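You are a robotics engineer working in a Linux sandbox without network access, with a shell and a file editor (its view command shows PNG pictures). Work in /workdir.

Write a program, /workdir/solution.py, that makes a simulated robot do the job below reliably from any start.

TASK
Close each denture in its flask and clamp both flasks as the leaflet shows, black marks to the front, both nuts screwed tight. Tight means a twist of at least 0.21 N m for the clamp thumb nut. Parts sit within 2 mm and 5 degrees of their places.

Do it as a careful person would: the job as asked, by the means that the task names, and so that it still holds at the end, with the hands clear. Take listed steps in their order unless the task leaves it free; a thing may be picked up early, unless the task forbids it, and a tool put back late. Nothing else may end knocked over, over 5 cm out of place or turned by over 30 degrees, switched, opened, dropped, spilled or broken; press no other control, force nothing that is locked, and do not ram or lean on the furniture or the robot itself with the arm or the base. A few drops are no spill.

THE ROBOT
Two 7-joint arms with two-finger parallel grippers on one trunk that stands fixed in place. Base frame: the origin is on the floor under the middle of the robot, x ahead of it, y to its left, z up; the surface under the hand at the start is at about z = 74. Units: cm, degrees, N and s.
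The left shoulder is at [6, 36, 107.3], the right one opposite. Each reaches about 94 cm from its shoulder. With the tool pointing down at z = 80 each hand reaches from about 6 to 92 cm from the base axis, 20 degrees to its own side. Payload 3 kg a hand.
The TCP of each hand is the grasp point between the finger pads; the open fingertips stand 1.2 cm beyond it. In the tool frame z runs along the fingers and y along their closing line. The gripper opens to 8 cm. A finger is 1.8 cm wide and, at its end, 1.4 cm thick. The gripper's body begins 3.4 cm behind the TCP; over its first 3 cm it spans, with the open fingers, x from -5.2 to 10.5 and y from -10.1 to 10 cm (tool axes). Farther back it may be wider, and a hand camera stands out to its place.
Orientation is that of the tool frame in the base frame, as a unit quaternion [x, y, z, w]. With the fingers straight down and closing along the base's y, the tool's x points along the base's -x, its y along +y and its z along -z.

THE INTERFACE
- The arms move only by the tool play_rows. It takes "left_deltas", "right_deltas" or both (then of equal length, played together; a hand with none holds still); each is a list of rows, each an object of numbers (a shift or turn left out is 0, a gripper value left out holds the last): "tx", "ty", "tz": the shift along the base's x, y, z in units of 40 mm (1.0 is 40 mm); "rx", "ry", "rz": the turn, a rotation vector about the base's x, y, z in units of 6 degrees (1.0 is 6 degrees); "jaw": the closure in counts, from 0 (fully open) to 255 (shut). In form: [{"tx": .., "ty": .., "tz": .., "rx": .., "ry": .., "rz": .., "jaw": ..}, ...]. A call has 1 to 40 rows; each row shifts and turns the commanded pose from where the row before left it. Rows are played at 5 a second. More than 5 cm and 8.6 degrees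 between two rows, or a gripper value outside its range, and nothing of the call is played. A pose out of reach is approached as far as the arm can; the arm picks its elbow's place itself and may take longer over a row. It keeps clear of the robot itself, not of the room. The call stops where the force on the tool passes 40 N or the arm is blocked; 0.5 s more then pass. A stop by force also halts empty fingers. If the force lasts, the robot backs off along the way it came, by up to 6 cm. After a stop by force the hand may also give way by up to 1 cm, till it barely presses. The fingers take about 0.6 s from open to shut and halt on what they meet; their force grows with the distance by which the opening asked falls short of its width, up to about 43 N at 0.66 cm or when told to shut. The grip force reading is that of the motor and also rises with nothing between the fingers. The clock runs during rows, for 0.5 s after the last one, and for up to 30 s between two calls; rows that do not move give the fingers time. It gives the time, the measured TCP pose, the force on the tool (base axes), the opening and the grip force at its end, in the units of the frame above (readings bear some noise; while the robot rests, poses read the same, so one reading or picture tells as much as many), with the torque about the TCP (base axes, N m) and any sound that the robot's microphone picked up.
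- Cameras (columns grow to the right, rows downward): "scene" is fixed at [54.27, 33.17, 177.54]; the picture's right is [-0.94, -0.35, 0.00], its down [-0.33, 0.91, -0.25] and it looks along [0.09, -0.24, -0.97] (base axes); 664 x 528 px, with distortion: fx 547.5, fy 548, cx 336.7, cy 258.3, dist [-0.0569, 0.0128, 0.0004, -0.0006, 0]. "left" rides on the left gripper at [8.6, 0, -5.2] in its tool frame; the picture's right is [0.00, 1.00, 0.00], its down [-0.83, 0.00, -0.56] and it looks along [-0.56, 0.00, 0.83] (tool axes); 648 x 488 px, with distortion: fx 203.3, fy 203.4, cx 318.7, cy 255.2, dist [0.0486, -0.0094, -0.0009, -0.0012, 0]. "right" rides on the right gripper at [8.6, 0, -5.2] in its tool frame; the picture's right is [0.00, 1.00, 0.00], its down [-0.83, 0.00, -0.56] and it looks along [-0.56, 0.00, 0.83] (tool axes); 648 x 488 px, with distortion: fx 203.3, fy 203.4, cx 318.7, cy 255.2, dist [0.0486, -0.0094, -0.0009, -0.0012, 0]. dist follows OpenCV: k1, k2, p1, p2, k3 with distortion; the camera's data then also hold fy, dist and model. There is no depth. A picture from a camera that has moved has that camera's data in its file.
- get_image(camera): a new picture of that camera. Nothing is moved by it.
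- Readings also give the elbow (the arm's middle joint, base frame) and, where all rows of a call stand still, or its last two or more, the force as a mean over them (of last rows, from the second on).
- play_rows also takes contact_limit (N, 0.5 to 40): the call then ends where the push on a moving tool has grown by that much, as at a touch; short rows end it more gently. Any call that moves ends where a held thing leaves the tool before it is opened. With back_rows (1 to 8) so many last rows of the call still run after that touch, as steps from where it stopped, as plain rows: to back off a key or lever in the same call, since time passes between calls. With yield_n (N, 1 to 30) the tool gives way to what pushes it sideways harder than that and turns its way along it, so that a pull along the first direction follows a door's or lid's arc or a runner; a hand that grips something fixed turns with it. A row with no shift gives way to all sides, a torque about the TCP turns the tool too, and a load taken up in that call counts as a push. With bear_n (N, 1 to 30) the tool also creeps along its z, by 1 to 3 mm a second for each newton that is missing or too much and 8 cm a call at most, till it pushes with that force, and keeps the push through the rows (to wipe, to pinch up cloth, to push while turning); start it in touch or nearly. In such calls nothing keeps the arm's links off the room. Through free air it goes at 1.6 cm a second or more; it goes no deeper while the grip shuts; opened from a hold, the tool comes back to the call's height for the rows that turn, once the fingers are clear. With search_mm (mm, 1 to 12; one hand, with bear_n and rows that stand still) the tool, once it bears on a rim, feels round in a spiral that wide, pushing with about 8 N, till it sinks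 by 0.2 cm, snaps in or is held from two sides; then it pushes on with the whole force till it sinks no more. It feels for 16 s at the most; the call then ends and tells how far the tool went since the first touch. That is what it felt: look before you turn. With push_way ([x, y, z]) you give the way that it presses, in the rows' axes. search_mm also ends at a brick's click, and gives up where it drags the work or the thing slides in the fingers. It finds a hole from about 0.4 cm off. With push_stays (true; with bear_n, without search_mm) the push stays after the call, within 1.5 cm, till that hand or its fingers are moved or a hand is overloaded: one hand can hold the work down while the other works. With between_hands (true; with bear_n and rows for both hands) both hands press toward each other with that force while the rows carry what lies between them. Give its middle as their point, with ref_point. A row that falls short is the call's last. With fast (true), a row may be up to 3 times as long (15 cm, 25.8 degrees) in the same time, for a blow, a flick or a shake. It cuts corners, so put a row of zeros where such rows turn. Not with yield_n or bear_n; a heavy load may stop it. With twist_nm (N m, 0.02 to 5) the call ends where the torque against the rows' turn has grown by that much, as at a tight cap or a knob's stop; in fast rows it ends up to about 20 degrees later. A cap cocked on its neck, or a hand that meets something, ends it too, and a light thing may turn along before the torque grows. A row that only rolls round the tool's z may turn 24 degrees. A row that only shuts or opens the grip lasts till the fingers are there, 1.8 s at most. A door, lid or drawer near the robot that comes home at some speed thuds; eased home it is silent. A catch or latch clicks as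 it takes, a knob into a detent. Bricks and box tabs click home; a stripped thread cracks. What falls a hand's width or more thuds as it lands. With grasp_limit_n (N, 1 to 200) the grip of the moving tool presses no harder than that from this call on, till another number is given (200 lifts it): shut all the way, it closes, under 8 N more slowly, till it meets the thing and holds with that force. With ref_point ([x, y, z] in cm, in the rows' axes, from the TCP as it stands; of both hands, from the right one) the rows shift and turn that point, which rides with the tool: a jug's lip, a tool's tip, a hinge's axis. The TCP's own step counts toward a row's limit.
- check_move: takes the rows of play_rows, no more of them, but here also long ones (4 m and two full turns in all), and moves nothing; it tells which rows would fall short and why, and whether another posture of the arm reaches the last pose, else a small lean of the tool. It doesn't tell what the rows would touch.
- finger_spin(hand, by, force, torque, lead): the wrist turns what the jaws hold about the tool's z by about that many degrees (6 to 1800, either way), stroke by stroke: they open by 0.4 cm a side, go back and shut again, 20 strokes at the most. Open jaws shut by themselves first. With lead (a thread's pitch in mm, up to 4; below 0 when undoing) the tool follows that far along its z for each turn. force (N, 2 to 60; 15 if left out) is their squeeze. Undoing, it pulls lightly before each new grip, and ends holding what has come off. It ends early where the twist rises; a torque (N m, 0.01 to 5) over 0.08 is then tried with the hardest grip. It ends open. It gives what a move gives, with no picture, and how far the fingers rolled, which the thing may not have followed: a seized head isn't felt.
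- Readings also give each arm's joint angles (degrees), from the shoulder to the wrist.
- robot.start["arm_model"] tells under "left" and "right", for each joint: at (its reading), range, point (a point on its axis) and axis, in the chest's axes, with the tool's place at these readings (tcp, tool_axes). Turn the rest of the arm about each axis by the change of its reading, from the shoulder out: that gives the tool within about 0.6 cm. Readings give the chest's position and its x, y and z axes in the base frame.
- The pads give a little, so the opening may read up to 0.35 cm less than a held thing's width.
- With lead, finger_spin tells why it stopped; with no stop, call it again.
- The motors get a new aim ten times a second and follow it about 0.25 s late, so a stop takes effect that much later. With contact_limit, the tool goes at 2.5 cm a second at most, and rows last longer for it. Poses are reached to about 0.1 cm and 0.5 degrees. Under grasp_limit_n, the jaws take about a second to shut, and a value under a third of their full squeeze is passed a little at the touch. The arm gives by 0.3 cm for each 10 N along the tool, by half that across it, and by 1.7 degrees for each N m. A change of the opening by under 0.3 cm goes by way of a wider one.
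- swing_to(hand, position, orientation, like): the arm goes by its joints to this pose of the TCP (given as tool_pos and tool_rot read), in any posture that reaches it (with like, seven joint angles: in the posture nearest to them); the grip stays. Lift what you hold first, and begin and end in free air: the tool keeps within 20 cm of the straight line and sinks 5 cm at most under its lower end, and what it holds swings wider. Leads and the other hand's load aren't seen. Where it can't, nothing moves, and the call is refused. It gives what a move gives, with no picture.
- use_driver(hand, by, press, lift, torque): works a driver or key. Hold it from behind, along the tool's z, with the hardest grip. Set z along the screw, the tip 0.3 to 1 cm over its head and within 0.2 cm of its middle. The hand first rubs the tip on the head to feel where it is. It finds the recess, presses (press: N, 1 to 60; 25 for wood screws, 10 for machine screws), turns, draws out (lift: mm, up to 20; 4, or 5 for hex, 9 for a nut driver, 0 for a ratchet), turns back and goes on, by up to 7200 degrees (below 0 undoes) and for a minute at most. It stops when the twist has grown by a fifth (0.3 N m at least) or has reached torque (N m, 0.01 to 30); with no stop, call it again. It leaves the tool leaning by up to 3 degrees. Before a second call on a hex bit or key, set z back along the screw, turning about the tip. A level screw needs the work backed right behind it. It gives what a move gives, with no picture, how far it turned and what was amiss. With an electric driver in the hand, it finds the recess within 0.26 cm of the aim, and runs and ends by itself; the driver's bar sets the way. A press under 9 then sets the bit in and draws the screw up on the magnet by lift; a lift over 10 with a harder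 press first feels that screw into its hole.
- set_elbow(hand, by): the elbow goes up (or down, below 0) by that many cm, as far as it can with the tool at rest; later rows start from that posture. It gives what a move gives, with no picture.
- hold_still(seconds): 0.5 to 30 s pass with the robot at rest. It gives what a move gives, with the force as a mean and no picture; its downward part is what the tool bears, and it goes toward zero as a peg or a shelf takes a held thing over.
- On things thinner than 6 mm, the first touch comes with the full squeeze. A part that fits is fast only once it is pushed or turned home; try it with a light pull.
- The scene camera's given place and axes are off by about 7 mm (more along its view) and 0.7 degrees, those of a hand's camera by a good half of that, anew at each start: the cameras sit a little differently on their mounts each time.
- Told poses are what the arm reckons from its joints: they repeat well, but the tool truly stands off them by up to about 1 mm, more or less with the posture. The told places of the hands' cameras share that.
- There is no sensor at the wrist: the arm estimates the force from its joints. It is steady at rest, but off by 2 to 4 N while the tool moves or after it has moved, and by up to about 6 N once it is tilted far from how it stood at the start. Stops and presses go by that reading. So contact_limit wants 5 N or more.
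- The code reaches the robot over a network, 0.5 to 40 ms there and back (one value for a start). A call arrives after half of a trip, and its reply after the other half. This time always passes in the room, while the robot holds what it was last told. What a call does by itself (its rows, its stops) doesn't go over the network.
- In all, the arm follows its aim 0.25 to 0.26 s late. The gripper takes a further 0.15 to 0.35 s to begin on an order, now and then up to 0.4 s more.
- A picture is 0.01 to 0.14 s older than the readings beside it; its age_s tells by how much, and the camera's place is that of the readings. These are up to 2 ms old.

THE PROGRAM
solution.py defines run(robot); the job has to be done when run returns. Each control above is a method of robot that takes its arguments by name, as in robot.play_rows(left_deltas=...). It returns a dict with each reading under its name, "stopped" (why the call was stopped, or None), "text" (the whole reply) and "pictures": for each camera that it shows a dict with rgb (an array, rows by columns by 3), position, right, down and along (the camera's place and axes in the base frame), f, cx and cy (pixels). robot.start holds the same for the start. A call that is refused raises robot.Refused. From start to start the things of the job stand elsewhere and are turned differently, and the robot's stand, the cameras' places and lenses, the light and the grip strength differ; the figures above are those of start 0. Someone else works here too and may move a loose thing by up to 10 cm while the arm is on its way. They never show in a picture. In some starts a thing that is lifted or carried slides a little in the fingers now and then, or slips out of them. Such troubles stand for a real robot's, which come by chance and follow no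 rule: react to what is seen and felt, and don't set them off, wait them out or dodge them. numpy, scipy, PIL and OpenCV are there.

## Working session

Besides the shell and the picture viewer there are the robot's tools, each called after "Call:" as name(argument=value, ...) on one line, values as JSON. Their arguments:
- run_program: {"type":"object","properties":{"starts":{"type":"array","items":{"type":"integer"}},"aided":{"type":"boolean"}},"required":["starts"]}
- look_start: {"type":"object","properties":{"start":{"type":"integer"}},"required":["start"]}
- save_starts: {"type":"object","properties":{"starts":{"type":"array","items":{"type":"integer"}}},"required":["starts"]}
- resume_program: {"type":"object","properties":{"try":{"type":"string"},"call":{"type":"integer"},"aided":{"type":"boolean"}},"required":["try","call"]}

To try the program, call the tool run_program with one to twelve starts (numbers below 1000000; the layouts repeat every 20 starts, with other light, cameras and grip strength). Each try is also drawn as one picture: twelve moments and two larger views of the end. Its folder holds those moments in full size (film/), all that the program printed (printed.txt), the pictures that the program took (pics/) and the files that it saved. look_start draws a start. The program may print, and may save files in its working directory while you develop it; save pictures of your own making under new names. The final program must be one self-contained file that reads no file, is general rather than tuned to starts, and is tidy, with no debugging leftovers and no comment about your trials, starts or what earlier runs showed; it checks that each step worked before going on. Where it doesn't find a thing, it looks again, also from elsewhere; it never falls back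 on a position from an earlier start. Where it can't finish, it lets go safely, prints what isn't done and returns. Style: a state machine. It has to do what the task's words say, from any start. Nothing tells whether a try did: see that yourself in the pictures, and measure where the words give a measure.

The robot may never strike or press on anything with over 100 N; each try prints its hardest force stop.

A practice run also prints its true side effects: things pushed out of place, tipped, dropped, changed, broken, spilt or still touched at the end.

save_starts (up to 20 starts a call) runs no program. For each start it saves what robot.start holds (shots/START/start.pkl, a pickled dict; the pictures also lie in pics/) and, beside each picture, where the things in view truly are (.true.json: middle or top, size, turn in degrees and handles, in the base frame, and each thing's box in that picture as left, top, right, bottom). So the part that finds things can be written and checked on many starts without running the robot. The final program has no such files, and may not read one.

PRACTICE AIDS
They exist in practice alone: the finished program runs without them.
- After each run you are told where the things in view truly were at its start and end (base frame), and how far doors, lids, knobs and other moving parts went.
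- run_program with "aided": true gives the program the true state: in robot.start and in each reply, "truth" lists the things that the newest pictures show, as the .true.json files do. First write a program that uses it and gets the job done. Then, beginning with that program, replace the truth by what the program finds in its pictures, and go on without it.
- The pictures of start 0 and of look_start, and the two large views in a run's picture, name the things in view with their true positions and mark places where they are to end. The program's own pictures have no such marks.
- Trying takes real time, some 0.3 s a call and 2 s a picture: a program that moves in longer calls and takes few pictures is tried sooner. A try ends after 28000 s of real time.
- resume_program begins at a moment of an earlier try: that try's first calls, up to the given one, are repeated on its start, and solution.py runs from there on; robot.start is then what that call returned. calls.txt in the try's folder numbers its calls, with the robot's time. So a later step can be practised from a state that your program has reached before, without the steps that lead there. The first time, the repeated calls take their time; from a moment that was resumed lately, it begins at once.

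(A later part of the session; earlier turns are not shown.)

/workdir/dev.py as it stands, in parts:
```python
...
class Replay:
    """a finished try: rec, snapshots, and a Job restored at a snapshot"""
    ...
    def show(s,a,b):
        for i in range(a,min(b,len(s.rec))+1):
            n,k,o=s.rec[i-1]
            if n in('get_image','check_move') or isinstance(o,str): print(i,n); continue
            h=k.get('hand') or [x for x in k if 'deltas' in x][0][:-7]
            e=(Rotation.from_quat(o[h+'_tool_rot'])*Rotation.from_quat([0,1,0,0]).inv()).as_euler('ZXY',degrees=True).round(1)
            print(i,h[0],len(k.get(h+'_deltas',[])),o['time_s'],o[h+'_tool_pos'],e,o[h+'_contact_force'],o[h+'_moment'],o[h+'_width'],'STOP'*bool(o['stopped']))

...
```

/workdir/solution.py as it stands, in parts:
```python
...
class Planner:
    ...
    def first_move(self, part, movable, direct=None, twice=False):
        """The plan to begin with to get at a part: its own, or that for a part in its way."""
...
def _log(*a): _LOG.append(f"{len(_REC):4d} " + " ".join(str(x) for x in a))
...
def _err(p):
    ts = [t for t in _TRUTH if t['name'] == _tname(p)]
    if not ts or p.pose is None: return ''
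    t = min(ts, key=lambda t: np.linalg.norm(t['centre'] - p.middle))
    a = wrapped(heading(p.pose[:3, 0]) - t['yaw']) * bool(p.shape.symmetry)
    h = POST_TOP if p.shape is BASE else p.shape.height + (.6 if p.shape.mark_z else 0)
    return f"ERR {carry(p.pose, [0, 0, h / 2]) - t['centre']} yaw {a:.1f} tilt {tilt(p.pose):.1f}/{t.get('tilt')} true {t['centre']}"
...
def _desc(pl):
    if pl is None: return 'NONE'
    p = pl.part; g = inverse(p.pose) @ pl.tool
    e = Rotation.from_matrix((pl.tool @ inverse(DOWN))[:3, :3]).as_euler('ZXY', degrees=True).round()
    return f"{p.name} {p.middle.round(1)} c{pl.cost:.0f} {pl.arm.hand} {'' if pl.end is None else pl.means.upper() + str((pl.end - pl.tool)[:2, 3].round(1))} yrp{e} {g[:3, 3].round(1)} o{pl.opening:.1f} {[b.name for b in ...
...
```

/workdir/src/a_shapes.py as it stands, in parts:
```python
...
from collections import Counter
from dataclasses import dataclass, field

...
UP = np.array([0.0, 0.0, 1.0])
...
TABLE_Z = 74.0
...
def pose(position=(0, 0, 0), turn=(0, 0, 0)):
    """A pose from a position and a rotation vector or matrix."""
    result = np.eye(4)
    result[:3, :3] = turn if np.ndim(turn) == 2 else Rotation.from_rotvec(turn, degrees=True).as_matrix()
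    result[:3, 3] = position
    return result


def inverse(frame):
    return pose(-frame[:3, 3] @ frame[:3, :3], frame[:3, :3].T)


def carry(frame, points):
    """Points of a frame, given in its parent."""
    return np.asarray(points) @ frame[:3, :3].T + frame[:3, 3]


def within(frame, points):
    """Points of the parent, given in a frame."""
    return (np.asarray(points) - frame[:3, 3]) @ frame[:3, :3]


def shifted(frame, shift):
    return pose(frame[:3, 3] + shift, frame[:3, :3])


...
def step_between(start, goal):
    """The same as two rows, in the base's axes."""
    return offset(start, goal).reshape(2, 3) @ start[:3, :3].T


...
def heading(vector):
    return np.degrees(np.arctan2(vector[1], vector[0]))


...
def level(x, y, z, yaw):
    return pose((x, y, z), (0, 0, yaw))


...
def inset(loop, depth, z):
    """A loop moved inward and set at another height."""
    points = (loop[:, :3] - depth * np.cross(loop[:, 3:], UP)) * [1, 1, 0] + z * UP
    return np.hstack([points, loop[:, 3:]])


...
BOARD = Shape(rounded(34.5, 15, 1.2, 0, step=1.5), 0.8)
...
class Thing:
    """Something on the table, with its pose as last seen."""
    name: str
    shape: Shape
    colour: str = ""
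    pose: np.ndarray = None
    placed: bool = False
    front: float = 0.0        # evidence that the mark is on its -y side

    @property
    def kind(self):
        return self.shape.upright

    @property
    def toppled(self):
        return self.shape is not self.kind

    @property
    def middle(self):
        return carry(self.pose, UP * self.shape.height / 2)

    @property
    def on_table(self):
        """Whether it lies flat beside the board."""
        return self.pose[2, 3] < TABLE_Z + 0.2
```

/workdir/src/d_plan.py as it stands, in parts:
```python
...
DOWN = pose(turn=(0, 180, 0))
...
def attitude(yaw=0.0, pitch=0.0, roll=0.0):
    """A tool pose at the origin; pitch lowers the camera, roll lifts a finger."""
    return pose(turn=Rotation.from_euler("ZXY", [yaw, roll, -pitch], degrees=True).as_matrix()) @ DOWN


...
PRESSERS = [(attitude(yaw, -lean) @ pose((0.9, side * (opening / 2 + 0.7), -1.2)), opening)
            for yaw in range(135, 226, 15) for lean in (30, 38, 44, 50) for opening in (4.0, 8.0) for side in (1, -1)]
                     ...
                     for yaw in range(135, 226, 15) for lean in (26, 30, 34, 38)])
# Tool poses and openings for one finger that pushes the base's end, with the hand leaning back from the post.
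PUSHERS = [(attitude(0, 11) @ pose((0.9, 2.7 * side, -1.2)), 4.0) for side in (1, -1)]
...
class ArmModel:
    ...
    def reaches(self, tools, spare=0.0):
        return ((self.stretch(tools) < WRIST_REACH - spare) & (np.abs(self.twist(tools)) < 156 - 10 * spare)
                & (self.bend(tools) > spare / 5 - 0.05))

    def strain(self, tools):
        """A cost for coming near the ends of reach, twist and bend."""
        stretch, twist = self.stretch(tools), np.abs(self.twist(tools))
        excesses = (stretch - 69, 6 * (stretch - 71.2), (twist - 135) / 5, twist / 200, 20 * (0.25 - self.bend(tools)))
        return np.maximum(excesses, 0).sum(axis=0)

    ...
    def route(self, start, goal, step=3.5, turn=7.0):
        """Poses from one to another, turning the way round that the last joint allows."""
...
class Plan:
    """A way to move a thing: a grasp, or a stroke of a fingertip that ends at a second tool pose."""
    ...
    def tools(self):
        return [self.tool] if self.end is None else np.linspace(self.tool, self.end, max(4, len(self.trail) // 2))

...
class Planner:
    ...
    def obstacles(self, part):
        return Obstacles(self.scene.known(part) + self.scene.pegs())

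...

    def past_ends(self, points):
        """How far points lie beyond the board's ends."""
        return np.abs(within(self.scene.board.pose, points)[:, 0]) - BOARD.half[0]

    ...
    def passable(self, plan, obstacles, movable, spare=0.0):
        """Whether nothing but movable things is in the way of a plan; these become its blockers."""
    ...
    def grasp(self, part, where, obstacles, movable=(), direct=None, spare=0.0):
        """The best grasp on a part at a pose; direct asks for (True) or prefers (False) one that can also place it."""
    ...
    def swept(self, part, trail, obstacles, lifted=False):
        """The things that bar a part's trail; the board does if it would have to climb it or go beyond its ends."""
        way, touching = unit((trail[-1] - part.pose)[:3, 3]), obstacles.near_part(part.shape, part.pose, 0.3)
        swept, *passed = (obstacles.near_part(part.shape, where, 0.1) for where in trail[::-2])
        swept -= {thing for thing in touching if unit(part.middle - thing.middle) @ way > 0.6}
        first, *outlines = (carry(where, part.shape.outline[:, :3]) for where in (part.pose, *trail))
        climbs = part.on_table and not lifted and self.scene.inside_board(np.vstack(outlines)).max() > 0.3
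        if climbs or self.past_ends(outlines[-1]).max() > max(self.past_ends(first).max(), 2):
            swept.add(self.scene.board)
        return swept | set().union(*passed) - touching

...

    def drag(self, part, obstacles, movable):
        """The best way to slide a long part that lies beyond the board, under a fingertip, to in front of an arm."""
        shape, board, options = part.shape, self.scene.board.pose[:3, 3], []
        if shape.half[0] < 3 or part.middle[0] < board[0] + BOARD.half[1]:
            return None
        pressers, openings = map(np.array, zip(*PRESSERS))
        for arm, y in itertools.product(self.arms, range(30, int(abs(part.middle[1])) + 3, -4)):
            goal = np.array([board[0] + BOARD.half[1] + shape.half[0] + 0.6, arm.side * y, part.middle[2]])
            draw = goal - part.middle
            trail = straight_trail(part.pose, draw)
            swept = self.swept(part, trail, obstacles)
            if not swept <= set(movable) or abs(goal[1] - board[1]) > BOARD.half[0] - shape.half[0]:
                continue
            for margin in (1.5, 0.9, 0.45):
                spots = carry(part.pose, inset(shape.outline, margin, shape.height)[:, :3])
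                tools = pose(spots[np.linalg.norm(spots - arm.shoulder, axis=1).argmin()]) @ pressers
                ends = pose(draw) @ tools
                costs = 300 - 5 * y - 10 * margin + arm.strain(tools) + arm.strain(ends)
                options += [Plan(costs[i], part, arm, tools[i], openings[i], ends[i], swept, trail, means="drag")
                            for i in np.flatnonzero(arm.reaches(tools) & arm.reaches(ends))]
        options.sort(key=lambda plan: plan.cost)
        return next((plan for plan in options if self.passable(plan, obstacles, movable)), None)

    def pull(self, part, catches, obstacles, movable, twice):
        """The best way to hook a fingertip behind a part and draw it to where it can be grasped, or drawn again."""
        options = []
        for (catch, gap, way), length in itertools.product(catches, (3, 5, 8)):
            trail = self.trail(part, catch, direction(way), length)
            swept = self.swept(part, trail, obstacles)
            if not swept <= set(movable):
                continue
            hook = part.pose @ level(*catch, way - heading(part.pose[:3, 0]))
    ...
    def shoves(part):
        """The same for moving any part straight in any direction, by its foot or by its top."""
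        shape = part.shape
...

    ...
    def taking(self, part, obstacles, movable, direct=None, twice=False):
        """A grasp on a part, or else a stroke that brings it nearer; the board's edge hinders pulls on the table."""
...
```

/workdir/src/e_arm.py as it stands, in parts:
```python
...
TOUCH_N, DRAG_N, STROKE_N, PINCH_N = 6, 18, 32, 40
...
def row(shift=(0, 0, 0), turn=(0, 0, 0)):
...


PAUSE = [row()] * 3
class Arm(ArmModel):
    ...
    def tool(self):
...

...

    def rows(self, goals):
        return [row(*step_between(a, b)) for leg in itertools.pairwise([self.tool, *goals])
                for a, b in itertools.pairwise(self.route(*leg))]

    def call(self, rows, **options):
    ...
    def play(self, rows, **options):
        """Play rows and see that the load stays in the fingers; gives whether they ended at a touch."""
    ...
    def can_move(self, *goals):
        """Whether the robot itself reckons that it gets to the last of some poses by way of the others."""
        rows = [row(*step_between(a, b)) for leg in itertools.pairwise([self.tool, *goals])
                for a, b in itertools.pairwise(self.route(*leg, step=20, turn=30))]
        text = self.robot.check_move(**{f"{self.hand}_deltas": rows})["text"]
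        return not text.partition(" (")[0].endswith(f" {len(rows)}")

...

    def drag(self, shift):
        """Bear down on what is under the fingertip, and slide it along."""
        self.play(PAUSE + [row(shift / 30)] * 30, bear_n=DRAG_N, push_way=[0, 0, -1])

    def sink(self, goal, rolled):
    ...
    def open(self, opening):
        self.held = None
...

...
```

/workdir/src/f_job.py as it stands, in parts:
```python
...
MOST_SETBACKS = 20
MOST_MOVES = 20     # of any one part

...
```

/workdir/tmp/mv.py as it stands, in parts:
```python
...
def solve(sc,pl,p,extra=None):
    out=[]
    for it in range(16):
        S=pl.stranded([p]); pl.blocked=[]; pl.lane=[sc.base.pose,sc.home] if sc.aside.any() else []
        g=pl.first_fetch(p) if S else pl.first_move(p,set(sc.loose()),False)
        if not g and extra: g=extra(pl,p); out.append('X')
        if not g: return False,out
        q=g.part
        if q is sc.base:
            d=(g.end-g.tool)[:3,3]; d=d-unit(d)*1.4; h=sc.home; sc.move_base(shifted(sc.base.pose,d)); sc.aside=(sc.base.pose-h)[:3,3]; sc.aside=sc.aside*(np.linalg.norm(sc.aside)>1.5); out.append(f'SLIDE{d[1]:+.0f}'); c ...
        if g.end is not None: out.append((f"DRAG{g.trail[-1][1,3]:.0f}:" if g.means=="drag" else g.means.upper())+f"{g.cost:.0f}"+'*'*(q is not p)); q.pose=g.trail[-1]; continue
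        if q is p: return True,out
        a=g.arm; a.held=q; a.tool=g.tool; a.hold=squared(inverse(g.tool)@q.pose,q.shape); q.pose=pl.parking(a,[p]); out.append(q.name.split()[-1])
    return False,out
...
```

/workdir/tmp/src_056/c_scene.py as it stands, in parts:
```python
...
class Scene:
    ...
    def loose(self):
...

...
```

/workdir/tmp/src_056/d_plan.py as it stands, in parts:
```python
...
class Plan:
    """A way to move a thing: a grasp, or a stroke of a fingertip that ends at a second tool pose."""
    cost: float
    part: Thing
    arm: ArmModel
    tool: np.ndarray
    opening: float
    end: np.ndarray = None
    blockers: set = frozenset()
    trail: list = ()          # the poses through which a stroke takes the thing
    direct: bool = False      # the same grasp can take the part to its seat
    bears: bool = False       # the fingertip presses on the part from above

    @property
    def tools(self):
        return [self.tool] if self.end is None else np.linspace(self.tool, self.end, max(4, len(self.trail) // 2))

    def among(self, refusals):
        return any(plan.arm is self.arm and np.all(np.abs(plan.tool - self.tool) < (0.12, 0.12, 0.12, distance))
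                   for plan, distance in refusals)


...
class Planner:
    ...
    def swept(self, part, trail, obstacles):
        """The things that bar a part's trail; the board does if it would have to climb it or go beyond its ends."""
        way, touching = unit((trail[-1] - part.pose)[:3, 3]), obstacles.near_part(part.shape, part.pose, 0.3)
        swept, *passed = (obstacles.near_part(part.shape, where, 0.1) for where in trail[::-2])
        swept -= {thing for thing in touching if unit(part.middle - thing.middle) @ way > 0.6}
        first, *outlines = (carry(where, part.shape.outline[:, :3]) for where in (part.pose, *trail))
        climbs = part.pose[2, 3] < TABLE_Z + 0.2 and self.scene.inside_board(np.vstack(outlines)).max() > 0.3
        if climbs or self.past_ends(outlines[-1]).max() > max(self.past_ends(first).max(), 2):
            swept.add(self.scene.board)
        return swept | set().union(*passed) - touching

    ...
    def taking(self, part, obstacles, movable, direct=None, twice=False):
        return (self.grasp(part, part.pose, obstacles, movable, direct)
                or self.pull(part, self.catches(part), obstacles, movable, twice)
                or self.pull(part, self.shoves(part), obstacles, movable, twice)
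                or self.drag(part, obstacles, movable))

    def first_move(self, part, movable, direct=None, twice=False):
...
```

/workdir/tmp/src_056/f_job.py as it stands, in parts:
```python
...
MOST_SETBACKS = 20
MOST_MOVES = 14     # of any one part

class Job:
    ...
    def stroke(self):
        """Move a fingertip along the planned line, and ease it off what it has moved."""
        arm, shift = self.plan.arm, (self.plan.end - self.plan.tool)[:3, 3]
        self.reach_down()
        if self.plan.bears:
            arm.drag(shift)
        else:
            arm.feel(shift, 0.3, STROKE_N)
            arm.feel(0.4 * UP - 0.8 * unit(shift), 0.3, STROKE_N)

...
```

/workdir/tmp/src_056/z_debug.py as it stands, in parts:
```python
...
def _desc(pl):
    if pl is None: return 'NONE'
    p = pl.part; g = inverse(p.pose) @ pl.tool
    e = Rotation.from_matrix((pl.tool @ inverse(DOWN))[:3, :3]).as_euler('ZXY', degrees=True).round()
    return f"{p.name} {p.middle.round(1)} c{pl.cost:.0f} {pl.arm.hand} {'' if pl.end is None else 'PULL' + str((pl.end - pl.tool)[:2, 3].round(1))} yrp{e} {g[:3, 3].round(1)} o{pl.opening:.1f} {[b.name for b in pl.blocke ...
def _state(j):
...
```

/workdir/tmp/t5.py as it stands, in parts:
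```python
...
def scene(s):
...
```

View /workdir/tmp/a.png

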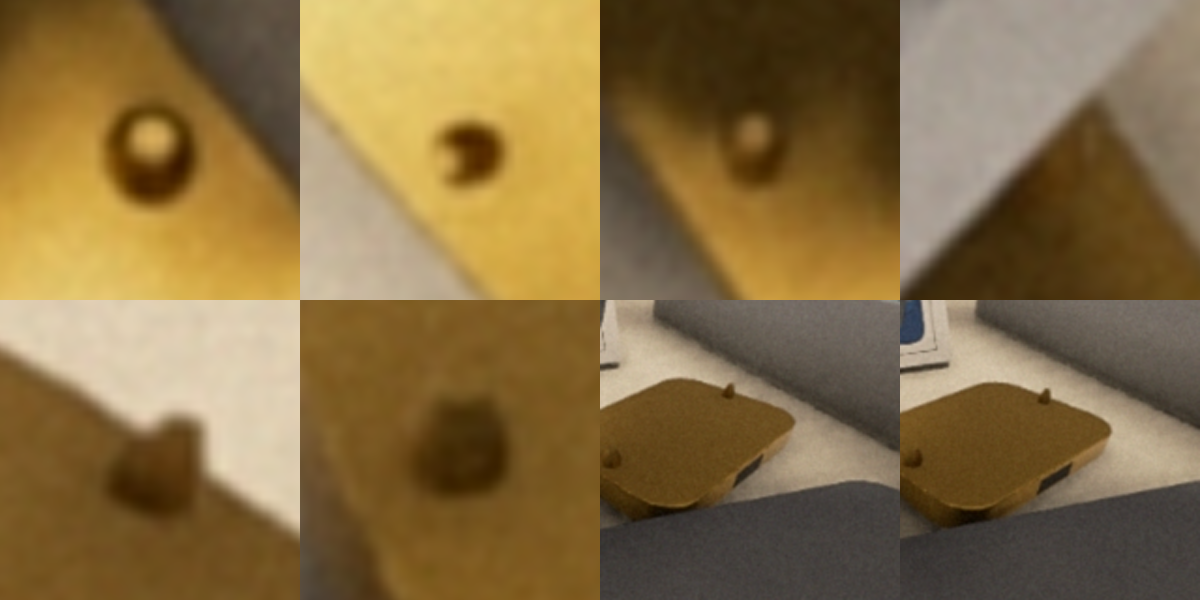

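```bash
cd /workdir; cp tmp/src_056/d_plan.py tmp/src_056/e_arm.py tmp/src_056/f_job.py tmp/src_056/z_debug.py src/ && cat > tmp/a.py <<'E'
from tmp.ed import ed
s=open('src/d_plan.py').read()
old=s[s.index('    def drag(self, part'):s.index('    def pull(self, part')]
ed('d',old,'''    def bearings(self, part, goal, tools, openings, obstacles, movable):
        """Plans to slide a part to a pose under fingertips that bear on it at one of some tool poses."""
        shift, turn = step_between(part.pose, goal)
        trail = [pose(part.pose[:3, 3] + share * shift, share * turn) @ shifted(part.pose, -part.pose[:3, 3])
                 for share in np.linspace(0, 1, int(np.linalg.norm(shift)) + 4)[1:]]
        swept, ends = self.swept(part, trail, obstacles), goal @ inverse(part.pose) @ tools
        for arm in self.arms if swept <= set(movable) else ():
            costs = arm.strain(tools) + arm.strain(ends)
            for i in np.flatnonzero(arm.reaches(tools) & arm.reaches(ends)):
                yield Plan(costs[i], part, arm, tools[i], openings[i], ends[i], swept, trail, bears=True)

    def drag(self, part, obstacles, movable):
        """The best way to slide a long part that lies behind the board, under a fingertip, to in front of an arm."""
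        shape, options = part.shape, []
        pressers, openings = map(np.array, zip(*PRESSERS))
        for arm, y in itertools.product(self.arms, range(30, int(abs(part.middle[1])) + 3, -4)):
            goal = shifted(part.pose, np.r_[(self.far_edge + shape.half[0] + 0.6, arm.side * y) - part.middle[:2], 0])
            for margin in (1.5, 0.9, 0.45) if self.past_ends(goal[:3, 3]) < -shape.half[0] else ():
                spots = carry(part.pose, inset(shape.outline, margin, shape.height)[:, :3])
                tools = pose(spots[np.linalg.norm(spots - arm.shoulder, axis=1).argmin()]) @ pressers
                options += [replace(plan, cost=plan.cost + 300 - 5 * y - 10 * margin)
                            for plan in self.bearings(part, goal, tools, openings, obstacles, movable)]
        options.sort(key=lambda plan: plan.cost)
        return next((plan for plan in options if self.passable(plan, obstacles, movable)), None)

    def swivel(self, part, obstacles, movable):
        """The best way to turn a long part that lies behind the board, under both fingertips, to be grasped."""
        tools, options = part.pose @ pose(part.shape.height * UP) @ SWIVELLERS, []
        for angle, aside in itertools.product(range(-54, 55, 6), range(-12, 13, 4)):
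            goal = shifted(part.pose @ level(0, 0, 0, angle), (0, aside, 0))
            goal[0, 3] += self.far_edge + 0.4 - carry(goal, part.shape.outline[:, :3])[:, 0].min()
            plans = self.bearings(part, goal, tools, [SWIVEL_OPENING] * len(tools), obstacles, movable)
            plans = sorted(plans, key=lambda plan: plan.cost)
            plan = next((plan for plan in plans if self.passable(plan, obstacles, movable)), None)
            outcome = plan and self.grasp(part, goal, obstacles, movable, spare=0.3)
            if outcome:
                plan.cost += 30 + abs(aside) + outcome.cost + 100 * len(plan.blockers - outcome.blockers)
                options.append(plan)
        return min(options, key=lambda plan: plan.cost, default=None)

''',
'''# Tool poses and openings for one finger that pushes''','''# Tool poses about the middle of a part's top, with both fingertips bearing on it beside the pins.
SWIVELLERS = np.array([attitude(across_part + askew, -lean) @ pose((0.9, 0, -1.2))
                       for across_part in (90, -90) for askew in (-28, -20, 20, 28) for lean in (28, 33, 38, 44)])
SWIVEL_OPENING = 6.4
# Tool poses and openings for one finger that pushes''',
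'''    bears: bool = False       # the fingertip presses on the part from above''','''    bears: bool = False       # the fingertips press on the part from above''',
'''np.linspace(self.tool, self.end, max(4, len(self.trail) // 2))''','''self.arm.route(self.tool, self.end, step=2.2, turn=15)''',
'''        climbs = part.pose[2, 3] < TABLE_Z + 0.2 and''','''        climbs = part.on_table and''',
'''    def past_ends(self, points):
''','''    @property
    def far_edge(self):
        return self.scene.board.pose[0, 3] + BOARD.half[1]

    def past_ends(self, points):
''','''within(self.scene.board.pose, points)[:, 0]) - BOARD.half[0]''','''within(self.scene.board.pose, points)[..., 0]) - BOARD.half[0]''',
'''        return (self.grasp(part, part.pose, obstacles, movable, direct)
                or self.pull(part, self.catches(part), obstacles, movable, twice)
                or self.pull(part, self.shoves(part), obstacles, movable, twice)
                or self.drag(part, obstacles, movable))
''','''        """A grasp on a part, or else a stroke that leads to one; on the table, the board's edge hinders a pull."""
        plan = self.grasp(part, part.pose, obstacles, movable, direct)
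        behind = part.shape.half[0] > 3 and part.middle[0] > self.far_edge
        if behind and part.on_table:
            plan = plan or self.swivel(part, obstacles, movable)
        for catches in (self.catches, self.shoves):
            plan = plan or self.pull(part, catches(part), obstacles, movable, twice)
        return self.drag(part, obstacles, movable) if behind and not plan else plan
''')
ed('a','import dataclass, field','import dataclass, field, replace')
ed('e','''    def rows(self, goals):
        return [row(*step_between(a, b)) for leg in itertools.pairwise([self.tool, *goals])
                for a, b in itertools.pairwise(self.route(*leg))]
''','''    def rows(self, goals, **pace):
        return [row(*step_between(a, b)) for leg in itertools.pairwise([self.tool, *goals])
                for a, b in itertools.pairwise(self.route(*leg, **pace))]
''','''        rows = [row(*step_between(a, b)) for leg in itertools.pairwise([self.tool, *goals])
                for a, b in itertools.pairwise(self.route(*leg, step=20, turn=30))]
''','''        rows = self.rows(goals, step=20, turn=30)
''','''    def drag(self, shift):
        """Bear down on what is under the fingertip, and slide it along."""
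        self.play(PAUSE + [row(shift / 30)] * 30, bear_n=DRAG_N, push_way=[0, 0, -1])
''','''    def drag(self, goal):
        """Bear down on what is under the fingertips, and slide it along till the tool is at a pose."""
        self.play(PAUSE + self.rows([goal], step=0.7, turn=2), bear_n=DRAG_N, push_way=[0, 0, -1])
''')
ed('f','arm.drag(shift)','arm.drag(self.plan.end)','MOST_MOVES = 14 ','MOST_MOVES = 20 ')
ed('z',"'PULL' + str(","('DRAG' if pl.bears else 'PULL') + str(round(heading(pl.trail[-1][:3, 0]))) + str(")
E
./py tmp/a.py; sed -i 's/if g.means=="drag" else g.means.upper()/if g.bears else "PULL"/' tmp/mv.py; grep -n "def step_between" -A6 src/a_shapes.py; grep -n "^def pose" -A10 src/a_shapes.py; cat > tmp/c.py <<'E'
from tmp.mv import *
eu=lambda t:Rotation.from_matrix((t@inverse(DOWN))[:3,:3]).as_euler('ZXY',degrees=True).round()
for x,y,a in eval(sys.argv[1]):
    sc,pl=mk(28); p=sc.parts[3]; p.pose=level(x,y,74,a)
    for q,w in zip(sc.parts[-2:],((71.1,-17.1),(62.8,5.3))): q.pose=level(*w,74.8,0)
    sc.parts[7].pose=level(66.1,-26.5,74.8,60)
    t0=time.time(); g=pl.taking(p,pl.obstacles(p),set(sc.loose())-{p})
    d=g and (g.bears,g.tool[:3,3],g.end[:3,3],eu(g.tool),eu(g.end),round(time.time()-t0,1))
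    print(x,y,a,solve(sc,pl,p),p.middle.round(1),round(heading(p.pose[:3,0])),round(time.time()-t0),'|',*(d or ()),flush=True)
E
(timeout 200 ./py tmp/c.py '(89.4,-23.7,100),(90.4,-20.6,101),(90.5,-29.4,92),(90.1,-31.3,115),(91,-18,90)' & timeout 200 ./py tmp/c.py '(89,-27.2,92),(89.2,-26.5,90),(93,-29,90),(93,28,90),(89,17,90)'; wait)
```

```text
63:def step_between(start, goal):
64-    """The same as two rows, in the base's axes."""
65-    return offset(start, goal).reshape(2, 3) @ start[:3, :3].T
66-
67-
68-def close_to(one, other, distance, angle):
69-    return np.all(np.linalg.norm(step_between(one, other), axis=1) < (distance, angle))
27:def pose(position=(0, 0, 0), turn=(0, 0, 0)):
28-    """A pose from a position and a rotation vector or matrix."""
29-    result = np.eye(4)
30-    result[:3, :3] = turn if np.ndim(turn) == 2 else Rotation.from_rotvec(turn, degrees=True).as_matrix()
31-    result[:3, 3] = position
32-    return result
33-
34-
35-def inverse(frame):
36-    return pose(-frame[:3, 3] @ frame[:3, :3], frame[:3, :3].T)
37-
89 -27.2 92 (True, ['DRAG-31:52']) [ 91.1 -31.2  74.5] 134 4 | True [ 89.09 -27.24  76.5 ] [ 91.16 -31.17  76.5 ] [154.   0.  33.] [-164.    0.   33.] 0.9
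89.2 -26.5 90 (True, ['DRAG-26:50']) [ 91.1 -26.5  74.5] 138 5 | True [ 89.29 -26.55  76.5 ] [ 91.23 -26.47  76.5 ] [152.   0.  33.] [-160.    0.   33.] 1.7
89.4 -23.7 100 (True, ['DRAG-28:54']) [ 91.1 -27.7  74.5] 136 10 | True [ 89.5  -23.73  76.5 ] [ 91.2  -27.67  76.5 ] [162.   0.  33.] [-162.    0.   33.] 2.6
90.4 -20.6 101 (True, ['DRAG-25:63']) [ 91.1 -24.6  74.5] 137 5 | True [ 90.5  -20.63  76.5 ] [ 91.21 -24.57  76.5 ] [163.   0.  33.] [-161.    0.   33.] 1.0
93 -29 90 (True, ['PULL76']) [ 90.8 -29.2  74.9] 134 6 | False [ 92.71 -20.41  76.62] [ 87.59 -21.78  77.23] [-165.    0.   41.] [-165.    0.   41.] 1.5
90.5 -29.4 92 (True, ['DRAG-29:49']) [ 91.1 -29.4  74.5] 134 3 | True [ 90.59 -29.44  76.5 ] [ 91.16 -29.37  76.5 ] [154.   0.  33.] [-164.    0.   33.] 0.8
90.1 -31.3 115 (True, ['DRAG-31:50']) [ 91.  -31.3  74.5] 133 3 | True [ 90.2  -31.31  76.5 ] [ 91.14 -31.27  76.5 ] [177.   0.  33.] [-165.    0.   33.] 0.8
91 -18 90 (True, ['DRAG-30:65']) [ 91.2 -30.   74.5] 36 5 | True [ 90.97 -18.01  76.5 ] [ 91.19 -29.98  76.5 ] [-160.    0.   38.] [146.   0.  38.] 1.2
93 28 90 (True, ['PULL97']) [90.4 26.  74.9] 54 13 |
89 17 90 (True, ['DRAG25:63']) [91.  25.  74.5] 132 5 | True [89.1  16.97 76.5 ] [91.11 25.04 76.5 ] [160.   0.  33.] [-158.    0.   33.] 1.1
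```

```bash
cd /workdir && cat > tmp/a.py <<'E'
from tmp.ed import ed
ed('d','''        if behind and part.on_table:
            plan = plan or self.swivel(part, obstacles, movable)
''','''        if behind and part.on_table:
            plan = plan or self.swivel(part, obstacles, movable) or self.drag(part, obstacles, movable)
''','''        return self.drag(part, obstacles, movable) if behind and not plan else plan
''','''        if behind and not part.on_table:
            plan = plan or self.drag(part, obstacles, movable)
        return plan
''')
E
./py tmp/a.py; ./resume 057_start108 46 choose && cat >> solution.py <<'E'
_ONLY = True
def scenario(job):
    for a in job.arms: a.reading = job.robot.start
    p = job.scene.parts[3]; state = job.choose
    for i in range(16):
        last, state = state, state()
        if last == job.pull: _log('AFTER', _err(p), heading(p.pose[:3, 0]))
        if last == job.park and job.plan.part is p or state == job.slide_base and job.tries['x']: break
        if state == job.slide_base:
            job.tries['x'] += 1; job.plan = job.planner.first_move(p, set(job.scene.loose())); _log('FORCED', _desc(job.plan)); state = job.approach
E
```

```text
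/workdir/runs/057_start108 46 choose
```

Call:
resume_program(try="056_start108", call=243, aided=true)

```text
start 108: the program ran to its end; ended at 622 s after 57 calls; force stops 0; side effects: none; picture: runs/058_start108/film.png
truly, at the start (base frame, cm): brass flask bottom middle [60.1, 14.2, 76.1], turned 2.0 degrees; pink denture middle [73.5, 26.0, 75.6], turned -90.0 degrees; brass flask ring middle [63.5, 27.0, 76.2], turned -90.0 degrees; brass flask cover middle [87.3, 3.0, 75.4], turned -89.0 degrees; silver flask bottom middle [57.5, -18.0, 76.1], turned -118.0 degrees; red denture middle [73.5, -29.0, 75.6], turned -90.0 degrees; silver flask ring middle [57.0, -33.1, 76.2], turned -163.0 degrees; silver flask cover middle [73.5, -18.0, 75.6], turned -90.0 degrees; blue press bar middle [57.8, -2.1, 75.3], turned 118.0 degrees; yellow clamp spring middle [77.2, 19.2, 75.9], turned 50.0 degrees; yellow clamp spring middle [76.8, 13.9, 75.9], turned 142.0 degrees; clamp thumb nut middle [83.2, -7.7, 75.6], turned -96.0 degrees; clamp thumb nut middle [82.8, -25.1, 75.6], turned -86.0 degrees; flask clamp base middle [74.0, -1.5, 83.0], turned -90.0 degrees; grey parts board middle [71.0, -1.5, 75.0], turned -90.0 degrees; teal t-shirt middle [68.6, -55.0, 78.5], its own corners (two of the hem, then the upper outer ends) [[73.0, -41.4, 74.6], [70.5, -55.0, 74.5], [60.9, -46.4, 74.7], [76.5, -48.0, 74.5]], the middle of its top edge [67.7, -68.9, 75.3], 13% lying open
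truly, at the end (base frame, cm): brass flask bottom middle [60.1, 14.2, 76.1], turned 2.0 degrees; pink denture middle [73.5, 26.0, 75.6], turned -90.0 degrees; brass flask ring middle [63.5, 27.0, 76.2], turned -90.0 degrees; brass flask cover middle [83.8, -26.4, 75.6], turned -61.0 degrees; silver flask bottom middle [57.5, -18.0, 76.1], turned -118.0 degrees; red denture middle [73.5, -29.0, 75.6], turned -90.0 degrees; silver flask ring middle [57.0, -33.1, 76.2], turned -163.0 degrees; silver flask cover middle [66.1, -26.5, 75.6], turned -120.0 degrees; blue press bar middle [57.8, -2.1, 75.3], turned 118.0 degrees; yellow clamp spring middle [77.2, 19.2, 75.9], turned 50.0 degrees; yellow clamp spring middle [82.1, 26.2, 75.9], turned 143.0 degrees; clamp thumb nut middle [63.0, 5.2, 75.6], turned -63.0 degrees; folded teal t-shirt middle [75.1, 50.3, 76.9], turned -89.0 degrees; flask clamp leaflet middle [106.4, -11.1, 87.3], turned -86.0 degrees; grey parts board middle [71.0, -1.5, 75.0], turned -90.0 degrees; folded teal t-shirt middle [75.7, 50.7, 74.9], turned -91.0 degrees
```

```bash
cd /workdir; ./lg 058_start108 200 | head -60; cat > tmp/b.py <<'E'
from dev import *
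R=Replay(sys.argv[1])
for i,(n,k,o) in enumerate(R.rec):
    if k.get('bear_n',0)>8: R.show(i,i+2); print()
E
./py tmp/b.py 058_start108
```

```text
 1 CHOOSE brass cover [ 89.3 -23.7 74.5] c54 right DRAG-44[ 1.7 -3.9] yrp[162. -0. 33.] [0. 0.1 2.5] o6.4 [] f6.2 
 6 pull cpu4
 15 AFTER ERR [-0.12 0.08 -0. ] yaw -179.4 tilt 0.0/0
 16 CHOOSE brass cover [ 89.9 -24.4 74.5] c57 right DRAG139[1.2 0.1] yrp[171. 0. 33.] [-0. -0.1 2.5] o6.4 [] f0.0 
 19 pull cpu8
 26 AFTER ERR [ 0.03 0.01 -0. ] yaw -179.9 tilt 0.0/0
 27 CHOOSE brass cover [ 91.2 -24.6 74.5] c55 right DRAG135[-0.2 -4. ] yrp[-169. -0. 33.] [-0. -0.1 2.5] o6.4 [] f0.0 
 30 pull cpu11
 37 AFTER ERR [-0.17 0.09 -0. ] yaw 179.8 tilt 0.0/0
 39 CHOOSE clamp base [73.7 7.9 75.6] c25 left PULL-91[ -0.1 -10.8] yrp[-91. 0. -11.] [-9.6 -2.7 2. ] o4.0 [] f8.8 -> slide_base
 39 FORCED brass cover [ 91. -26.9 74.5] c21 right yrp[132. -4. 38.] [1.6 0. 2. ] o7.4 [] f0.0
 50 hold [-0. 0.08 2.55] pitch 38.0 w5.78 s0.83 ERR [-0.15 0. -0.04] yaw -179.1 tilt 4.1/0
 50 park cpu12
 53 lower touch=True above=1.16 
 57 end cpu13
11 r 15 546.2 [89.47, -23.66, 76.53] [162.1   0.1  33. ] [-0.6, 1.3, 1.0] [-0.06, -0.13, 0.22] 6.38 
12 r 24 551.6 [91.38, -27.29, 76.42] [-162.7   -1.2   34. ] [-0.4, 10.1, 18.6] [0.62, 0.23, 0.08] 6.47 
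13 r 5 553.1 [91.12, -27.73, 81.04] [-162.6   -0.1   32.9] [0.3, 2.4, 0.1] [-0.07, -0.01, 0.05] 6.38 

22 r 15 566.0 [89.91, -24.38, 76.5] [169.6   0.   33.1] [0.9, 1.4, 0.2] [-0.07, 0.08, 0.28] 6.38 
23 r 21 570.7 [91.42, -24.36, 76.48] [-159.9    0.1   33.8] [-2.8, 5.8, 16.6] [-0.02, -0.14, -0.1] 6.38 
24 r 5 572.2 [91.18, -24.42, 81.12] [-159.4   -0.1   32.8] [-0.7, 2.8, -2.5] [-0.06, -0.34, -0.07] 6.38 

33 r 15 583.7 [91.28, -24.51, 76.5] [-169.    -0.1   32.8] [0.9, 2.3, 1.4] [-0.17, 0.08, 0.3] 6.38 
34 r 9 586.1 [91.44, -28.18, 76.5] [-162.7    0.    34.1] [1.5, 9.3, 18.4] [-0.05, 0.15, 0.14] 6.4 
35 r 5 587.6 [91.12, -28.6, 81.08] [-162.7    0.1   33.4] [-0.8, 1.9, 0.2] [0.01, -0.19, 0.23] 6.38 
```

```bash
cd /workdir; sed -n '/__main__/,$p' tmp/t7.py | head -20; (timeout 500 ./py tmp/mv.py "6,16,27,51,53,62,88" & timeout 500 ./py tmp/mv.py "7,17,47,52,61,63,89"; wait) | cut -c1-170
```

```text
if __name__=='__main__':
  for s in eval(sys.argv[1]): sim(s,*mk(s),len(sys.argv)>2)
7 ok (20, 3, True) brass flask cover [92.  11.7] -82 by 3.5 ring DRAG30:144 DRAG30:54 t7
17 ok (21, 7, True) silver flask cover [91.6 -7.9] 61 by 8.5 nut nut DRAG-18:197 PULL64 t14
6 ok (20, 3, True) brass flask cover [90.5  3. ] -95 by 3.5 cover SLIDE-6 ring DRAG26:161 DRAG26:53 t53
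16 ok (21, 7, True) silver flask cover [ 93.6 -12.9] 66 by 8.5 nut DRAG-18:197 ring DRAG-22:64 t10
47 ok (28, 3, True) brass flask cover [89.  -1.7] -89 by -1.5 DRAG-22:184 PULL63 t67
27 ok (24, 3, True) brass flask cover [93.1  7.6] -135 by 8.5 cover SLIDE-9 DRAG30:144 t53
52 ok (31, 0, True) brass flask bottom [89.2  1.1] 68 by 3.5 SLIDE+15 PULL69 t66
51 ok (31, 0, True) brass flask bottom [91.7  0.1] 60 by 3.5 SLIDE+12 nut nut DRAG-22:184 t50
61 ok (32, 0, True) brass flask bottom [94.1 -5.4] 72 by -6.5 cover SLIDE+9 DRAG-30:150 DRAG-30:45 t51
53 ok (31, 0, True) brass flask bottom [92.  -1.3] 119 by 3.5 SLIDE-15 cover spring DRAG26:167 t40
63 ok (32, 0, True) brass flask bottom [90.5 -2.3] 70 by -6.5 cover SLIDE+9 DRAG-30:138 DRAG-30:44 t40
89 ok (34, 7, False) silver flask cover [91.8 19.1] 149 by 8.5 DRAG30:136 t1
62 ok (32, 0, True) brass flask bottom [90.8 -1.6] 112 by -6.5 cover SLIDE+12 DRAG-30:150 DRAG-30:50 t58
88 ok (28, 3, True) brass flask cover [93.2 -1.9] -92 by -1.5 spring SLIDE+9 nut nut DRAG-22:197 DRAG-30:62 t60
```

```bash
cd /workdir && awk 'length>120' src/[a-f]_*.py; (timeout 100 ./py tmp/t7.py '21,' & timeout 100 ./py tmp/t7.py '29,'; wait) | cut -c1-300; ./build final && cp solution.py tmp/solution_059.py && rm -rf tmp/src_059 && cp -r src tmp/src_059; python3 -m pyflakes solution.py 2>&1 | head
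```

```text
21 t21 nut4 PULL63 .......cover25 ..spring36 .spring23 ...
2067 solution.py
python3.13: No module named pyflakes
```

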